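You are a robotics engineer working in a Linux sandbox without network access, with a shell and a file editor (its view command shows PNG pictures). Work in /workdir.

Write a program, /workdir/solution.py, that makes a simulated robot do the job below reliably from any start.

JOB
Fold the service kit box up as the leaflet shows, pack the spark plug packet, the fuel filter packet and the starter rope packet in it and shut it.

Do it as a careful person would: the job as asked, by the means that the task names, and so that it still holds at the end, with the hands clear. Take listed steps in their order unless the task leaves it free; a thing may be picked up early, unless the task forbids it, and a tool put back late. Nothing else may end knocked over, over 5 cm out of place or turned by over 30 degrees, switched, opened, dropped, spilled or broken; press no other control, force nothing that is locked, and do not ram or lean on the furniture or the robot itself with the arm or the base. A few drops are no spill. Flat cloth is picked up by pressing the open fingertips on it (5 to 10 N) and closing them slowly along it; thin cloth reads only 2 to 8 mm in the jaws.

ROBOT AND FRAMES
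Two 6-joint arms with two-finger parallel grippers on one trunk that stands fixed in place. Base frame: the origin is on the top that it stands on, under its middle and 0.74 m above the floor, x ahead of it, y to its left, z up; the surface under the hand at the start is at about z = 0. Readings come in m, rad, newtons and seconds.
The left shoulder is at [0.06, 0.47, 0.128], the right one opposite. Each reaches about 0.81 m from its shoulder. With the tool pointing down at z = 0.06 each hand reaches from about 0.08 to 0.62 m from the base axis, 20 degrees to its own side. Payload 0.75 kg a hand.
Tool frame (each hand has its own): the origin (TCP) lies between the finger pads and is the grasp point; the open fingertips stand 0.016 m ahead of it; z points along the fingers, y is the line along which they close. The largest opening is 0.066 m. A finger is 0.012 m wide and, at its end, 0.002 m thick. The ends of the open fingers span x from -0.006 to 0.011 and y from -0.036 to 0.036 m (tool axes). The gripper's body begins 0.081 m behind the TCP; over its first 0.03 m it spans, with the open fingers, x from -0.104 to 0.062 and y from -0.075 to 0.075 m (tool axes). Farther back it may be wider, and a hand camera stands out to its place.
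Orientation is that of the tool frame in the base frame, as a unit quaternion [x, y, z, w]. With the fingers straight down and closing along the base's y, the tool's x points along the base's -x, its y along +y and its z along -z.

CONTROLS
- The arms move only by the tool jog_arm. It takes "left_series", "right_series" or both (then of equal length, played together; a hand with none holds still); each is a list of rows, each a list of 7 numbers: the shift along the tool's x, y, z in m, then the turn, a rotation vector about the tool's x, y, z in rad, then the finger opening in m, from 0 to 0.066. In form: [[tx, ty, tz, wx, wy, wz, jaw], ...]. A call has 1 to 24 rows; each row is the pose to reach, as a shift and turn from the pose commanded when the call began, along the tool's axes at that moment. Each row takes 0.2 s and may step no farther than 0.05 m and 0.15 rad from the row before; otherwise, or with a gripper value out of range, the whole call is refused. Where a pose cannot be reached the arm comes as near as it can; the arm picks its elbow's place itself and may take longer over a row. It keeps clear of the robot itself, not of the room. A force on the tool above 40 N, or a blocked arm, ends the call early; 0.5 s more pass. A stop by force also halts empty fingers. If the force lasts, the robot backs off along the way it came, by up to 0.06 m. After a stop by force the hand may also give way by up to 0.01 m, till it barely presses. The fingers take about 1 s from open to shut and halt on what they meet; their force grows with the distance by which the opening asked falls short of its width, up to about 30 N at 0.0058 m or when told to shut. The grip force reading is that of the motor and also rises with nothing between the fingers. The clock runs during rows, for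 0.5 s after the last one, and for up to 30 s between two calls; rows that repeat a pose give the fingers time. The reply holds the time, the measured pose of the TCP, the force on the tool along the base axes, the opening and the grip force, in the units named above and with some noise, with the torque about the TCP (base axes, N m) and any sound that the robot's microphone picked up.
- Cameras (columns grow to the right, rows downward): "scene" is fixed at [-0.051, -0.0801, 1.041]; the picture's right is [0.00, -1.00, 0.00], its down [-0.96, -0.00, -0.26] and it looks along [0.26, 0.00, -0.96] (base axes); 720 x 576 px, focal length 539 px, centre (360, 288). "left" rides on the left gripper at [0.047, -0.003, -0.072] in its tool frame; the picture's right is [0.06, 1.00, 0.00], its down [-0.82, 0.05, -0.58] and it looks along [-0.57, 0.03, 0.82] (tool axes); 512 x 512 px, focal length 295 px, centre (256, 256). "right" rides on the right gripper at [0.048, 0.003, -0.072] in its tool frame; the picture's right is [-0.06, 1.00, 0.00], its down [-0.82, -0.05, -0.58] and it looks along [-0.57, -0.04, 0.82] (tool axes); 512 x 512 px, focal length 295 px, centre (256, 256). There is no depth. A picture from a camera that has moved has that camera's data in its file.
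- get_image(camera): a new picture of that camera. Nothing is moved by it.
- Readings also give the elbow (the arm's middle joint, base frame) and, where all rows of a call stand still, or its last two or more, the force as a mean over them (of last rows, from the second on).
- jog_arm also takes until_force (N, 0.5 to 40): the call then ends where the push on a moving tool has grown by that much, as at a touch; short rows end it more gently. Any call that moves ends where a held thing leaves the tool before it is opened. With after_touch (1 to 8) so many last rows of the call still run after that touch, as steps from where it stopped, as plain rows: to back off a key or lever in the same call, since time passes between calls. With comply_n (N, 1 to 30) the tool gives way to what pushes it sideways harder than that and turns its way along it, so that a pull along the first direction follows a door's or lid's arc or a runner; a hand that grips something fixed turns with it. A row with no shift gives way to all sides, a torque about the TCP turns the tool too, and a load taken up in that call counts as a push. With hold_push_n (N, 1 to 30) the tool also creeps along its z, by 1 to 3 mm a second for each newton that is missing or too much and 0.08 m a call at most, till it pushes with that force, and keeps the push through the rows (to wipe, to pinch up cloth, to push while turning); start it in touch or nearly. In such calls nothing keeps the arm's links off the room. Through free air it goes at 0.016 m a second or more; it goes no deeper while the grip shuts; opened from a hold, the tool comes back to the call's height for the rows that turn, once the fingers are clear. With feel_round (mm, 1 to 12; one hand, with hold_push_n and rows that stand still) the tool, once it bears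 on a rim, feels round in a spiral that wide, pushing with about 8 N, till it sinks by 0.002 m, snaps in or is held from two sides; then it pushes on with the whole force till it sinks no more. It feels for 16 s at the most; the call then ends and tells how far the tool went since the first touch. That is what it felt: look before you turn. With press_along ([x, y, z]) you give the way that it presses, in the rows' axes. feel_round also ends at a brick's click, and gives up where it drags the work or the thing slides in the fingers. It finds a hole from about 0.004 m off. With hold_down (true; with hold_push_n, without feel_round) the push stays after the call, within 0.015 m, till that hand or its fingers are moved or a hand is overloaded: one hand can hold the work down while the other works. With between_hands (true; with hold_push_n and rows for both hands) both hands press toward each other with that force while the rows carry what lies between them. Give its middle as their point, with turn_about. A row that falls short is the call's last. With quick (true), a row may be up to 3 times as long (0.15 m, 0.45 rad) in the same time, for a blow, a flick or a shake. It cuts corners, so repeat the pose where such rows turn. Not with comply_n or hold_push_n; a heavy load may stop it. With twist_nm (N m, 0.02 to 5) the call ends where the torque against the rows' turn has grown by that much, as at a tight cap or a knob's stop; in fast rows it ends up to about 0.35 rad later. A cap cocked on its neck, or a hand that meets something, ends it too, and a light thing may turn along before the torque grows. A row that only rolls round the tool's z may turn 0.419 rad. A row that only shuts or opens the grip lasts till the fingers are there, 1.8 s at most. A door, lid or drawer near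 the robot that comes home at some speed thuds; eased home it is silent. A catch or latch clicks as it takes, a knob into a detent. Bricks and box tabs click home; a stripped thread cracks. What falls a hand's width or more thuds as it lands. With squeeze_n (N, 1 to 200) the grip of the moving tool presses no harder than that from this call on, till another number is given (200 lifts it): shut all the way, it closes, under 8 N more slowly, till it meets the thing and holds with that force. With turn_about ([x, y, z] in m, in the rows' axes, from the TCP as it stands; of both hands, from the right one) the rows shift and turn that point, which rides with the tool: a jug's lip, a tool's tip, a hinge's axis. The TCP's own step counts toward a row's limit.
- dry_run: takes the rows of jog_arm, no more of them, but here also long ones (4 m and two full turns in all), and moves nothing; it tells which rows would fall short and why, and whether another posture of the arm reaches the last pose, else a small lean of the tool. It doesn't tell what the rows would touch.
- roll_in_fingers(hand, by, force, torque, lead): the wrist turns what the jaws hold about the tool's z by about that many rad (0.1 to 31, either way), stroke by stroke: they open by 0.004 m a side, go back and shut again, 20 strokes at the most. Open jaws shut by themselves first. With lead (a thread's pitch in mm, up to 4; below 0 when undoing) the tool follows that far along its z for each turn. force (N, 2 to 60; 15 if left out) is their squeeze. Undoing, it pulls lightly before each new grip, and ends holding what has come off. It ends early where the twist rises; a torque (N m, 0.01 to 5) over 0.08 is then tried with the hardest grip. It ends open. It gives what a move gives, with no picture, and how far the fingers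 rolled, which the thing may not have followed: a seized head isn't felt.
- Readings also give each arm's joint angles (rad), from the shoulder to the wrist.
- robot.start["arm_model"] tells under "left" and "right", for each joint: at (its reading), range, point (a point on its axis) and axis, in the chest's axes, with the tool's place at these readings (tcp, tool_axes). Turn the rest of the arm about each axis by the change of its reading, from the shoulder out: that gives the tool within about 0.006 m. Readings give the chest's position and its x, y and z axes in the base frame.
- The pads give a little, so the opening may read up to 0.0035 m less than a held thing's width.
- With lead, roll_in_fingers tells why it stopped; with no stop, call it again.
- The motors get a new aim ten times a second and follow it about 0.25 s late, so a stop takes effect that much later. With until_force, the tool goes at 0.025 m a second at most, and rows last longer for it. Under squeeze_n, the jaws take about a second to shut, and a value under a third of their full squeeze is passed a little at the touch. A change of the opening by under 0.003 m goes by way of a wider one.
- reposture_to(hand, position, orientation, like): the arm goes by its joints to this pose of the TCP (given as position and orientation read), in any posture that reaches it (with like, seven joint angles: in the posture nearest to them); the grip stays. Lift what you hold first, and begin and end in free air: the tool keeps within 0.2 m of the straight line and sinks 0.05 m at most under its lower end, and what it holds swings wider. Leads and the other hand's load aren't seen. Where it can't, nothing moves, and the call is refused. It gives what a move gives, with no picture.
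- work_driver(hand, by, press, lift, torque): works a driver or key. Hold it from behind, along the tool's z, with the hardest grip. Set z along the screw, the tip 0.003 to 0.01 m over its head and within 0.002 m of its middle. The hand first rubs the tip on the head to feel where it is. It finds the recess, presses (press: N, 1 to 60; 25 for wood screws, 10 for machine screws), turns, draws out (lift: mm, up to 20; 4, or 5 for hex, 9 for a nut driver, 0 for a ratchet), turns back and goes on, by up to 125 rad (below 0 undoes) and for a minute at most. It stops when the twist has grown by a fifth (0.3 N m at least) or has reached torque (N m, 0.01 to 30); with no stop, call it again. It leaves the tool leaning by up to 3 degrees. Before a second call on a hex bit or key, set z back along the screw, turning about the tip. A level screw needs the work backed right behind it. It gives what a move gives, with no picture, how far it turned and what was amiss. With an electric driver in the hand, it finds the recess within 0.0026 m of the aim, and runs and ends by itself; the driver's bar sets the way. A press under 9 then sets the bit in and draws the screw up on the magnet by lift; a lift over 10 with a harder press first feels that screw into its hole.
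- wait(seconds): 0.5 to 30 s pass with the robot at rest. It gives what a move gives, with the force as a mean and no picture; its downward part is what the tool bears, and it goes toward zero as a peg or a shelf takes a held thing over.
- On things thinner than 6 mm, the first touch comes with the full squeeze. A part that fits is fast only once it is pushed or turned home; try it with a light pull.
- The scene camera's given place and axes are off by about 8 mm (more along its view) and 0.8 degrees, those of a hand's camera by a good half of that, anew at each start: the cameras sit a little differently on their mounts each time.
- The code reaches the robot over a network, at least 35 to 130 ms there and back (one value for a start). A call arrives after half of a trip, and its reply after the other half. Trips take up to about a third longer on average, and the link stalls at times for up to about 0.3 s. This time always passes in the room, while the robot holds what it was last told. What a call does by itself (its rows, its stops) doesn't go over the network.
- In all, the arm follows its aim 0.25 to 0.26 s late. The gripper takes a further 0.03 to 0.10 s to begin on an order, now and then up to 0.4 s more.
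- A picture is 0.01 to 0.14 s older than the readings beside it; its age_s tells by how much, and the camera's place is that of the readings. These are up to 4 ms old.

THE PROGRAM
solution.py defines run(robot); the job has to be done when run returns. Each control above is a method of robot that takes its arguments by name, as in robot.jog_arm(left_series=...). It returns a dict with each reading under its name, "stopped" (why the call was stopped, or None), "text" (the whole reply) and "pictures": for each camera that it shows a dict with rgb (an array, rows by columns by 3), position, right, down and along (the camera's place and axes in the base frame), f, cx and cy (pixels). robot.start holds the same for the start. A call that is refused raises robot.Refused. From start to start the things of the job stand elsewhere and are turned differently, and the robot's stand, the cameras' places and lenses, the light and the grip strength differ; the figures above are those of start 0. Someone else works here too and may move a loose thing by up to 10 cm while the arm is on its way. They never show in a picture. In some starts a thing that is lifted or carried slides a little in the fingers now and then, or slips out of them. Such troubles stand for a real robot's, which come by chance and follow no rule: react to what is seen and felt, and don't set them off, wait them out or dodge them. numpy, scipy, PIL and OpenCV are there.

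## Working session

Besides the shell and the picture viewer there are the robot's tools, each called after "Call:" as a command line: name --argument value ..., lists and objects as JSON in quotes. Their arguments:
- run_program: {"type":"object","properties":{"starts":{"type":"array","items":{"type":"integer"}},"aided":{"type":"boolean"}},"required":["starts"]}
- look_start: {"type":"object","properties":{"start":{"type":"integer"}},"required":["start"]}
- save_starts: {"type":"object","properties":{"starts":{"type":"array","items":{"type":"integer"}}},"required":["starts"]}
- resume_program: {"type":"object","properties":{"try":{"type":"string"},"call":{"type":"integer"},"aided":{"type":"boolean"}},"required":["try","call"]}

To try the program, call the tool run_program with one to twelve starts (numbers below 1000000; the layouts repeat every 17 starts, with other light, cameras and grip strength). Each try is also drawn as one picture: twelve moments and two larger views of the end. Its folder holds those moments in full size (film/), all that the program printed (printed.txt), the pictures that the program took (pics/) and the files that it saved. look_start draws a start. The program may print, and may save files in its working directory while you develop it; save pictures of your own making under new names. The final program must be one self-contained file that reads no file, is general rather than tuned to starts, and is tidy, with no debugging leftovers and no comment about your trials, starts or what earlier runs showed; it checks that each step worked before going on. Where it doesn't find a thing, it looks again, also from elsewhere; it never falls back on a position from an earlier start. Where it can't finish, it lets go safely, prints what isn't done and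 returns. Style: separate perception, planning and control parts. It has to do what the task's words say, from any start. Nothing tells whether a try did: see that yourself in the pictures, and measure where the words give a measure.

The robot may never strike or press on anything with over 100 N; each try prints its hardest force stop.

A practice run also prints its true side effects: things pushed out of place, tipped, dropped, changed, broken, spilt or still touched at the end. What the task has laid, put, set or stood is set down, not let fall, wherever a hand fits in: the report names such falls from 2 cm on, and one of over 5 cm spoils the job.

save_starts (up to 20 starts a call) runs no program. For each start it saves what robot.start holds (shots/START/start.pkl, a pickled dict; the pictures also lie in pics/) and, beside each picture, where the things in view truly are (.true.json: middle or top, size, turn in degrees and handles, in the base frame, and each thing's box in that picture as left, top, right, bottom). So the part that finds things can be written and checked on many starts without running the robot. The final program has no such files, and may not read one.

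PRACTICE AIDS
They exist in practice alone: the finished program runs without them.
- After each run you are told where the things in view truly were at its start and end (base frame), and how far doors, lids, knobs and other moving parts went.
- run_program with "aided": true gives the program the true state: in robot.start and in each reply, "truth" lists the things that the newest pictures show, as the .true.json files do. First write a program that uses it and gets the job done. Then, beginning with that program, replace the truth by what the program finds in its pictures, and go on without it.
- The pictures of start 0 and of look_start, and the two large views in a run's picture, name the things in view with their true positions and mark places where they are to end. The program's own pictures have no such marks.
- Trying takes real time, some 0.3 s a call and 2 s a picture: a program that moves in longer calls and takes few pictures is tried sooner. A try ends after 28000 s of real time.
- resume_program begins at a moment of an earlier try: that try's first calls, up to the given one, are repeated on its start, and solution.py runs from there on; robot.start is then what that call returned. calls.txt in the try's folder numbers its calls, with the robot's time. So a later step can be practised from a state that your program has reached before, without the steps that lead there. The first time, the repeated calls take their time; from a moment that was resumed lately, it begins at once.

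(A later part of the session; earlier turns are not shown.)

```bash
cd /workdir && wc -l src/*.py && cat src/10_geometry.py
```

```text
   420 src/10_geometry.py
   406 src/20_perception.py
   137 src/25_things.py
   390 src/30_strokes.py
   359 src/40_planner.py
   201 src/50_servo.py
   597 src/60_job.py
  2510 total
import contextlib
import copy
import functools
import itertools
import re
from collections import Counter, namedtuple

import cv2
import numpy as np
from scipy.optimize import least_squares
from scipy.sparse import csgraph, csr_matrix
from scipy.spatial.distance import cdist
from scipy.spatial.transform import Rotation

# ======================================================================================
# Geometry: poses (4 x 4 matrices), the arms and the carton
# ======================================================================================

EX, EY, EZ = np.eye(3)
HANDS = ("left", "right")
OTHER = {"left": "right", "right": "left"}
DEG = np.pi / 180


def unit(v):
    v = np.asarray(v, float)
    return v / np.maximum(np.linalg.norm(v, axis=-1, keepdims=True), 1e-12)


def rotation(vector):
    angle = max(float(np.dot(vector, vector)) ** 0.5, 1e-12)
    x, y, z = np.divide(vector, angle)
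    K = np.array([[0, -z, y], [z, 0, -x], [-y, x, 0]])
    return np.eye(3) + np.sin(angle) * K + (1 - np.cos(angle)) * K @ K


def rotation_vector(matrix):
    return Rotation.from_matrix(matrix).as_rotvec()


def pose(position=(0, 0, 0), axes=np.eye(3)):
    T = np.eye(4)
    T[:3, :3], T[:3, 3] = axes, position
    return T


def inverse(T):
    return pose(-T[:3, :3].T @ T[:3, 3], T[:3, :3].T)


def transform(T, points):
    return np.asarray(points, float) @ T[:3, :3].T + T[:3, 3]


def _about(axis, angle):
    c, s = np.cos(angle), np.sin(angle)
    i, j = (axis + 1) % 3, (axis + 2) % 3
    R = np.zeros(np.shape(angle) + (3, 3))
    R[..., axis, axis] = 1
    R[..., i, i] = R[..., j, j] = c
    R[..., j, i], R[..., i, j] = s, -s
    return R


def table_pose(x, y, yaw):
    T = np.zeros(np.shape(yaw) + (4, 4))
    T[..., :3, :3], T[..., 0, 3], T[..., 1, 3], T[..., 3, 3] = _about(2, yaw), x, y, 1
    return T


def table_place(T):
    return np.array([T[0, 3], T[1, 3], np.arctan2(T[1, 0], T[0, 0])])


def raised(T, height):
    return pose(height * EZ) @ T


def withdrawn(T, distance):
    return T @ pose(-distance * EZ)


def tool_axes(pointing, closing):
    """Tool orientation from the way the fingers point and the line along which they close."""
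    z = unit(pointing)
    y = unit(closing - z * (z @ closing))
    return np.column_stack([np.cross(y, z), y, z])


def blend(A, B, t):
    turn = rotation_vector(A[:3, :3].T @ B[:3, :3])
    return pose(A[:3, 3] + t * (B[:3, 3] - A[:3, 3]), A[:3, :3] @ rotation(t * turn))


def wrap(angle):
    return (angle + np.pi) % (2 * np.pi) - np.pi


# ---- arms ----------------------------------------------------------------------------

SHOULDER = {"left": np.array([0.06, 0.47, 0.128]), "right": np.array([0.06, -0.47, 0.128])}
SENSE = {"left": -1.0, "right": 1.0}
UPPER_ARM, FOREARM, HAND_LENGTH, ELBOW_SET = 0.3059, 0.3, 0.2, 0.1962
JOINT_LOW = np.array([-2.9, -1.7, 0.35, -2.0, 0.3, -2.95])
JOINT_HIGH = np.array([2.9, 1.14, 3.0, 2.0, 2.1, 2.95])
JOINT_STIFFNESS = np.array([155, 260, 230, 55, 62, 30.0])      # N m per rad
JOINT_FRICTION = np.array([0.15, 2.6, 2.0, 0.1, 0.2, 0.05])     # N m, as it shows in the force reading
JAW_OPEN = 0.066
TIP = np.array([0.0035, 0.0, 0.0155])      # middle of the shut fingertips in the tool frame
NO_FORCE = np.zeros(3)

Waypoint = namedtuple("Waypoint", "pose jaw force", defaults=(None, NO_FORCE))


def arm_chain(hand, q):
    """Tool poses, elbows and wrists for joint angles q (..., 6)."""
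    q, s = np.asarray(q, float), SENSE[hand]
    waist = _about(2, s * q[..., 0])
    elbow = SHOULDER[hand] + UPPER_ARM * (waist @ _about(1, q[..., 1] + ELBOW_SET))[..., 2]
    forearm = waist @ _about(1, q[..., 1] + q[..., 2])
    wrist = elbow + FOREARM * forearm[..., 2]
    R = forearm @ _about(2, s * q[..., 3]) @ _about(1, q[..., 4]) @ _about(2, s * q[..., 5])
    T = np.zeros(q.shape[:-1] + (4, 4))
    T[..., :3, :3], T[..., :3, 3], T[..., 3, 3] = R, wrist + HAND_LENGTH * R[..., 2], 1
    return T, elbow, wrist


def forward(hand, q):
    return arm_chain(hand, q)[0]


def solve_joints(hand, T):
    """Joint angles (elbow up, wrist bent forward) for tool poses T (..., 4, 4); a pose out of
    reach gives the stretched arm, which lies outside the joint limits."""
    s, R = SENSE[hand], T[..., :3, :3]
    d = T[..., :3, 3] - HAND_LENGTH * R[..., 2] - SHOULDER[hand]
    yaw = np.arctan2(d[..., 1], d[..., 0])
    cos = np.clip(((d * d).sum(-1) - UPPER_ARM ** 2 - FOREARM ** 2) / (2 * UPPER_ARM * FOREARM), -1, 1)
    bend = np.arccos(cos)
    lift = (np.arctan2(np.hypot(d[..., 0], d[..., 1]), d[..., 2])
            - np.arctan2(FOREARM * np.sin(bend), UPPER_ARM + FOREARM * cos))
    M = np.swapaxes(_about(2, yaw) @ _about(1, lift + bend), -1, -2) @ R
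    return np.stack([s * yaw, lift - ELBOW_SET, bend + ELBOW_SET, s * np.arctan2(M[..., 1, 2], M[..., 0, 2]),
                     np.arccos(np.clip(M[..., 2, 2], -1, 1)), s * np.arctan2(M[..., 2, 1], -M[..., 2, 0])], -1)


def joint_margin(q):
    return np.minimum(q - JOINT_LOW, JOINT_HIGH - q).min(-1)


def joint_axes(hand, q):
    """Direction of each joint's axis and a point on it."""
    (T, elbow, wrist), s = arm_chain(hand, q), SENSE[hand]
    waist = _about(2, s * q[0])
    forearm = waist @ _about(1, q[1] + q[2])
    axes = [s * EZ, waist[:, 1], waist[:, 1], s * forearm[:, 2], (forearm @ _about(2, s * q[3]))[:, 1], s * T[:3, 2]]
    return np.array(axes), np.array([SHOULDER[hand], SHOULDER[hand], elbow, wrist, wrist, wrist])


def gravity_torque(hand, q):
    (T, elbow, wrist), (axes, points) = arm_chain(hand, q), joint_axes(hand, q)
    links = [(0.8, 0.35 * SHOULDER[hand] + 0.65 * elbow, 2), (0.75, 0.4 * elbow + 0.6 * wrist, 3),
             (0.65, wrist + T[:3, :3] @ [-0.01, 0, 0.085], 6)]
    torque = np.zeros(6)
    for mass, centre, n in links:
        torque[:n] += (np.cross(centre - points[:n], -9.81 * mass * EZ) * axes[:n]).sum(1)
    return torque


def joint_yield(hand, q, force):
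    """How far the joints give way when the fingertips exert force."""
    axes, points = joint_axes(hand, q)
    return np.cross(axes, transform(forward(hand, q), TIP) - points) @ force / JOINT_STIFFNESS


def bracing(force):
    """The force of the hand that holds the carton down while the other exerts force; the table's friction helps it."""
    return np.r_[-0.6 * force[:2], -16.0 - 0.6 * max(force[2], 0)]


def friction_force(hand, q, heading):
    """What the joints' friction adds to the force that the arm believes it exerts."""
    axes, points = joint_axes(hand, q)
    return np.linalg.solve(np.hstack([np.cross(axes, forward(hand, q)[:3, 3] - points), axes]), JOINT_FRICTION * heading)[:3]


def push_reading(hand, q, force):
    """About what the arm reads while it builds up force against the friction of its shoulder and elbow; q is (..., 6)."""
    T, elbow, wrist = arm_chain(hand, q)
    axis = unit(np.cross(EZ, wrist - SHOULDER[hand]))
    a, b = (JOINT_FRICTION[j] * np.sign((np.cross(axis, T[..., :3, 3] - joint) * force).sum(-1, keepdims=True))
            for j, joint in ((1, SHOULDER[hand]), (2, elbow)))
    friction = (a * (wrist - elbow) - b * (wrist - SHOULDER[hand])) / (UPPER_ARM * FOREARM * np.sin(q[..., 2:3] - ELBOW_SET) + 1e-6)
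    return np.linalg.norm(force + friction, axis=-1)


def fingertip(side, jaw):
    """Middle of one fingertip's inner edge in the tool frame; side 0 gives the point between both."""
    return TIP + side * jaw / 2 * EY


def tool_at(point, axes, tool_point=TIP):
    """The tool pose that puts tool_point on point."""
    return pose(np.asarray(point, float) - axes @ tool_point, axes)


# Balls that enclose the robot: x, y, z in the tool frame and radius, in mm.
_FINGER = np.array([(3.5, 2, 10, 5.5), (3.5, 3.5, 0, 8), (3.5, 6, -15, 11), (3.5, 9, -34, 15), (3.5, 13, -55, 19),
                    (0, 21, -72, 20)])
_PALM = np.array([(0, y, -93, 29) for y in (-50, -25, 0, 25, 50)]
                 + [(47, 0, -72, 22), (-82, 0, -108, 31), (-48, 0, -112, 28), (0, 0, -130, 36), (0, 0, -168, 36), (0, 0, -200, 40)])
GRIPPER_BALLS = np.vstack([np.stack([_FINGER, _FINGER * [1, -1, 1, 1]], 1).reshape(-1, 4), _PALM]) / 1000
JAW_TRAVEL = np.outer([0.5, -0.5] * len(_FINGER) + [0] * len(_PALM), EY)
ABOVE_TIPS, ABOVE_FINGERS = slice(4, None), slice(2 * len(_FINGER), None)


def balls_of(centres, radius):
    return np.concatenate([centres, np.broadcast_to(radius, np.shape(centres)[:-1])[..., None]], -1)


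def gripper_balls(T, jaw):
    local = GRIPPER_BALLS[:, :3] + np.asarray(jaw, float)[..., None, None] * JAW_TRAVEL
    return balls_of(local @ np.swapaxes(T[..., :3, :3], -1, -2) + T[..., None, :3, 3], GRIPPER_BALLS[:, 3])


def arm_balls(hand, q, jaw):
    T, elbow, wrist = arm_chain(hand, q)
    links = [wrist + t * (elbow - wrist) for t in (0.17, 0.34, 0.5, 0.67, 0.84, 1)]
    links += [elbow + t * (SHOULDER[hand] - elbow) for t in (0.2, 0.4)]
    return np.concatenate([gripper_balls(T, jaw), balls_of(np.stack(links, -2), 0.045)], -2)


def gap_between(balls, others):
    """Least gap between each group of balls (..., n, 4) and the others (m, 4)."""
    others = np.reshape(others, (-1, 4))
    if not len(others):
        return np.ones(balls.shape[:-2])
    parts = np.array_split(balls.reshape(-1, 4), 1 + balls.size * len(others) // 4000000)
    gaps = np.concatenate([(cdist(part[:, :3], others[:, :3]) - others[:, 3]).min(1) - part[:, 3] for part in parts])
    return gaps.reshape(balls.shape[:-1]).min(-1)


# ---- carton --------------------------------------------------------------------------
# Carton frame: origin on the table under the middle of the floor, x across, y towards the lid.

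CARD = 0.003
HALF_WIDTH, HALF_DEPTH, RIM = 0.0965, 0.0616, 0.050
EAR_HINGE, WING_HINGE, LID_HINGE, FLAP_HINGE = 0.0584, 0.092, 0.1085, 0.2216

Panel = namedtuple("Panel", "parent hinge outward outline cut")


def _panel(parent, hinge, outward, corners, creases, mirror=1):
    """corners run anticlockwise, in mm on the flat blank; creases numbers the sides that are not cut."""
    outline = np.array(corners, float) * [mirror, 1] / 1000
    cut = [(outline[i], outline[(i + 1) % len(outline)])[::mirror] for i in range(len(outline)) if i not in creases]
    return Panel(parent, np.array([hinge[0] * mirror, hinge[1], CARD / 2]),
                 np.array([outward[0] * mirror, outward[1], 0.0]), outline[::mirror], cut)


def _both_halves(corners):
    return corners + [(-x, y) for x, y in corners[::-1]]


def _blank():
    floor = _panel(None, (0, 0), (0, 1), _both_halves([(96.5, -61.6), (96.5, 61.6)]), range(4))
    for x0, x1 in ((0.035, 0.0715), (-0.0715, -0.035)):
        slot = np.array([(x0, -0.0528), (x1, -0.0528), (x1, -0.0571), (x0, -0.0571)])
        floor.cut.extend(zip(slot, np.roll(slot, -1, 0)))
    panels = {
        "floor": floor,
        "front wall": _panel("floor", (0, -HALF_DEPTH), (0, -1), _both_halves([(98.2, -109.2), (98.2, -61.6)]), (1, 3)),
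        "wall top": _panel("front wall", (0, -0.1087), (0, -1), _both_halves([(93.9, -115.6), (94.3, -109.2)]), (1, 3)),
        "inner wall": _panel("wall top", (0, -0.1156), (0, -1), _both_halves(
            [(36.2, -160.8), (37.2, -163.8), (69.4, -163.8), (70.4, -160.8), (91.2, -160.8), (93.9, -115.6)]), (5,)),
        "back wall": _panel("floor", (0, HALF_DEPTH), (0, 1), _both_halves([(96.9, 61.6), (96.9, 108.5)]), (1, 3)),
        "lid": _panel("back wall", (0, LID_HINGE), (0, 1), _both_halves([(93, 108.5), (93, 222.5)]), range(4)),
        "flap": _panel("lid", (0, FLAP_HINGE), (0, 1), _both_halves([(87.5, 222.5), (75.9, 261.8)]), (3,)),
    }
    for name, s in (("left", -1), ("right", 1)):
        side = name + " side"
        panels[side] = _panel("floor", (HALF_WIDTH, 0), (1, 0),
                              [(96.5, -58.4), (143.9, -58.4), (143.9, 58.4), (96.5, 58.4)], (0, 2, 3), s)
        panels[name + " front ear"] = _panel(
            side, (0.121, -EAR_HINGE), (0, -1),
            [(99.9, -58.4), (99.9, -118.3), (131.9, -118.3), (142, -98.2), (142, -58.4)], (4,), s)
        panels[name + " back ear"] = _panel(
            side, (0.121, EAR_HINGE), (0, 1), [(99.9, 58.4), (142, 58.4), (142, 93.3), (132, 113.4), (99.9, 113.4)], (0,), s)
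        panels[name + " wing"] = _panel(
            "lid", (WING_HINGE, 0.165), (1, 0), [(93, 115.5), (102.5, 117.7), (114.8, 129.4), (123.8, 143.3),
                                                 (131.5, 158.6), (131.5, 200.9), (93, 216)], (6,), s)
    return panels


PANELS = _blank()
FLAT = {name: 0.0 for name in PANELS}
HINGE_AXES = {name: np.cross(panel.outward, EZ) for name, panel in PANELS.items()}


def crease_turn(name, angle):
    """What a fold by angle (any shape) does to a panel, seen from its parent."""
    axis, hinge, T = np.abs(HINGE_AXES[name]).argmax(), PANELS[name].hinge, np.zeros(np.shape(angle) + (4, 4))
    T[..., :3, :3] = _about(axis, angle * HINGE_AXES[name][axis])
    T[..., :3, 3], T[..., 3, 3] = hinge - T[..., :3, :3] @ hinge, 1
    return T


def panel_pose(angles, name):
    """The pose that takes a panel's points from the flat blank to their folded places."""
    return panel_pose(angles, PANELS[name].parent) @ crease_turn(name, angles[name]) if PANELS[name].parent else np.eye(4)


def panel_poses(angles):
    poses = {"floor": np.eye(4)}
    for name, panel in list(PANELS.items())[1:]:
        poses[name] = poses[panel.parent] @ crease_turn(name, angles[name])
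    return poses


def family(name):
    """A panel and all that hang on it."""
    return {name}.union(*(family(child) for child, panel in PANELS.items() if panel.parent == name))


NUMBERS = {name: number for number, name in enumerate(PANELS)}
CARRIES = np.array([[part in family(name) and name != "floor" for part in PANELS] for name in PANELS])


def folded(name, fold):
    """The angles that make up a fold. The narrow wall top and the inner wall go together, under the latter's name;
    the lower of their creases takes the fold first."""
    if name != "inner wall":
        return {name: fold}
    lower = min(max(fold / 2, fold - 20 * DEG), 90 * DEG)
    return {"wall top": lower, "inner wall": fold - lower}


def fold_of(angles, name):
    return sum(angles[part] for part in folded(name, 0))


def inside_outline(outline, points):
    """Which of the points (..., 2) lie in the polygon."""
    a, b = outline, np.roll(outline, -1, 0)
    x, y = points[..., 0, None], points[..., 1, None]
    crossing = a[:, 0] + (y - a[:, 1]) * (b[:, 0] - a[:, 0]) / np.where(b[:, 1] == a[:, 1], 1, b[:, 1] - a[:, 1])
    return (((a[:, 1] > y) != (b[:, 1] > y)) & (x < crossing)).sum(-1) % 2 == 1


def along_segments(segments, spacing):
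    """Evenly spread points on line segments, with the direction of the segment at each."""
    points, directions = [], []
    for a, b in segments:
        n = max(1, int(np.linalg.norm(b - a) / spacing))
        points.append(a + np.outer(np.arange(1, n + 1) / (n + 1), b - a))
        directions.append(np.tile(unit(b - a), (n, 1)))
    return np.vstack(points), np.vstack(directions)


def lifted(points, z):
    return np.concatenate([points, np.full(np.shape(points)[:-1] + (1,), z)], -1)


def _face_points(outline, spacing):
    low, high = outline.min(0), outline.max(0)
    counts = np.maximum(np.round((high - low) / spacing), 1).astype(int)
    grid = np.stack(np.meshgrid(*[(np.arange(n) + 0.5) / n for n in counts]), -1).reshape(-1, 2)
    points = low + grid * (high - low)
    return points[inside_outline(outline, points)]


FACE_POINTS = {name: _face_points(panel.outline, 0.012) for name, panel in PANELS.items()}
RIM_POINTS = {name: np.vstack([panel.outline, along_segments(zip(panel.outline, np.roll(panel.outline, -1, 0)), 0.012)[0]])
              for name, panel in PANELS.items()}


def carton_balls(angles, names=PANELS, table=np.eye(4)):
    """Small balls all over those parts of the named panels that stand above the table."""
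    poses = panel_poses(angles)
    points = np.vstack([np.zeros((0, 3))] + [transform(poses[name], lifted(np.vstack([RIM_POINTS[name], FACE_POINTS[name]]), CARD / 2))
                                             for name in names])
    return balls_of(transform(table, points[points[:, 2] > 2 * CARD]), CARD / 2)


def carton_rim(angles):
    poses = panel_poses(angles)
    return np.vstack([transform(poses[name], lifted(RIM_POINTS[name], CARD / 2)) for name in PANELS])


# A crease is a spring up to its elastic range. Beyond, it folds under a steady moment and keeps part of the fold.
CREASE_MOMENT, CREASE_RANGE, CREASE_SET = 1.8, 14.5 * DEG, 0.585      # the moment in N m per m of crease


def rest_after(fold):
    return max(0.0, CREASE_SET * (fold - CREASE_RANGE))


def crease_moment(name, angle, rest):
    length, farthest = np.ptp(PANELS[name].outline @ HINGE_AXES[name][:2]), CREASE_RANGE + max(rest, 0) / CREASE_SET
    return CREASE_MOMENT * length * np.clip((angle - rest) / (farthest - rest), -1, 1)


# ---- other things --------------------------------------------------------------------

PACKETS = {"starter rope": (0.056, 0.046, 0.018), "fuel filter": (0.046, 0.030, 0.020), "spark plug": (0.075, 0.022, 0.020)}
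LEAFLET, LEAFLET_LEAN = (0.420, 0.193, 0.265), 0.153      # a board on a foot; its top leans so far back along its own y

Packet = namedtuple("Packet", "place size doubt")      # the size as it lies, height last; how far off the place may be


def cuboid_corners(size):
    return np.array(list(itertools.product((-0.5, 0.5), (-0.5, 0.5), (0, 1)))) * size


def packet_balls(packet, frame=np.eye(4)):
    length, width, height = packet.size
    grid = itertools.product(*[np.linspace(-1, 1, int(side / 0.01) + 1) * (side / 2 - 0.007) for side in (length, width)])
    return balls_of(transform(frame @ table_pose(*packet.place), lifted(np.array(list(grid)), height - 0.007)), 0.008)
```

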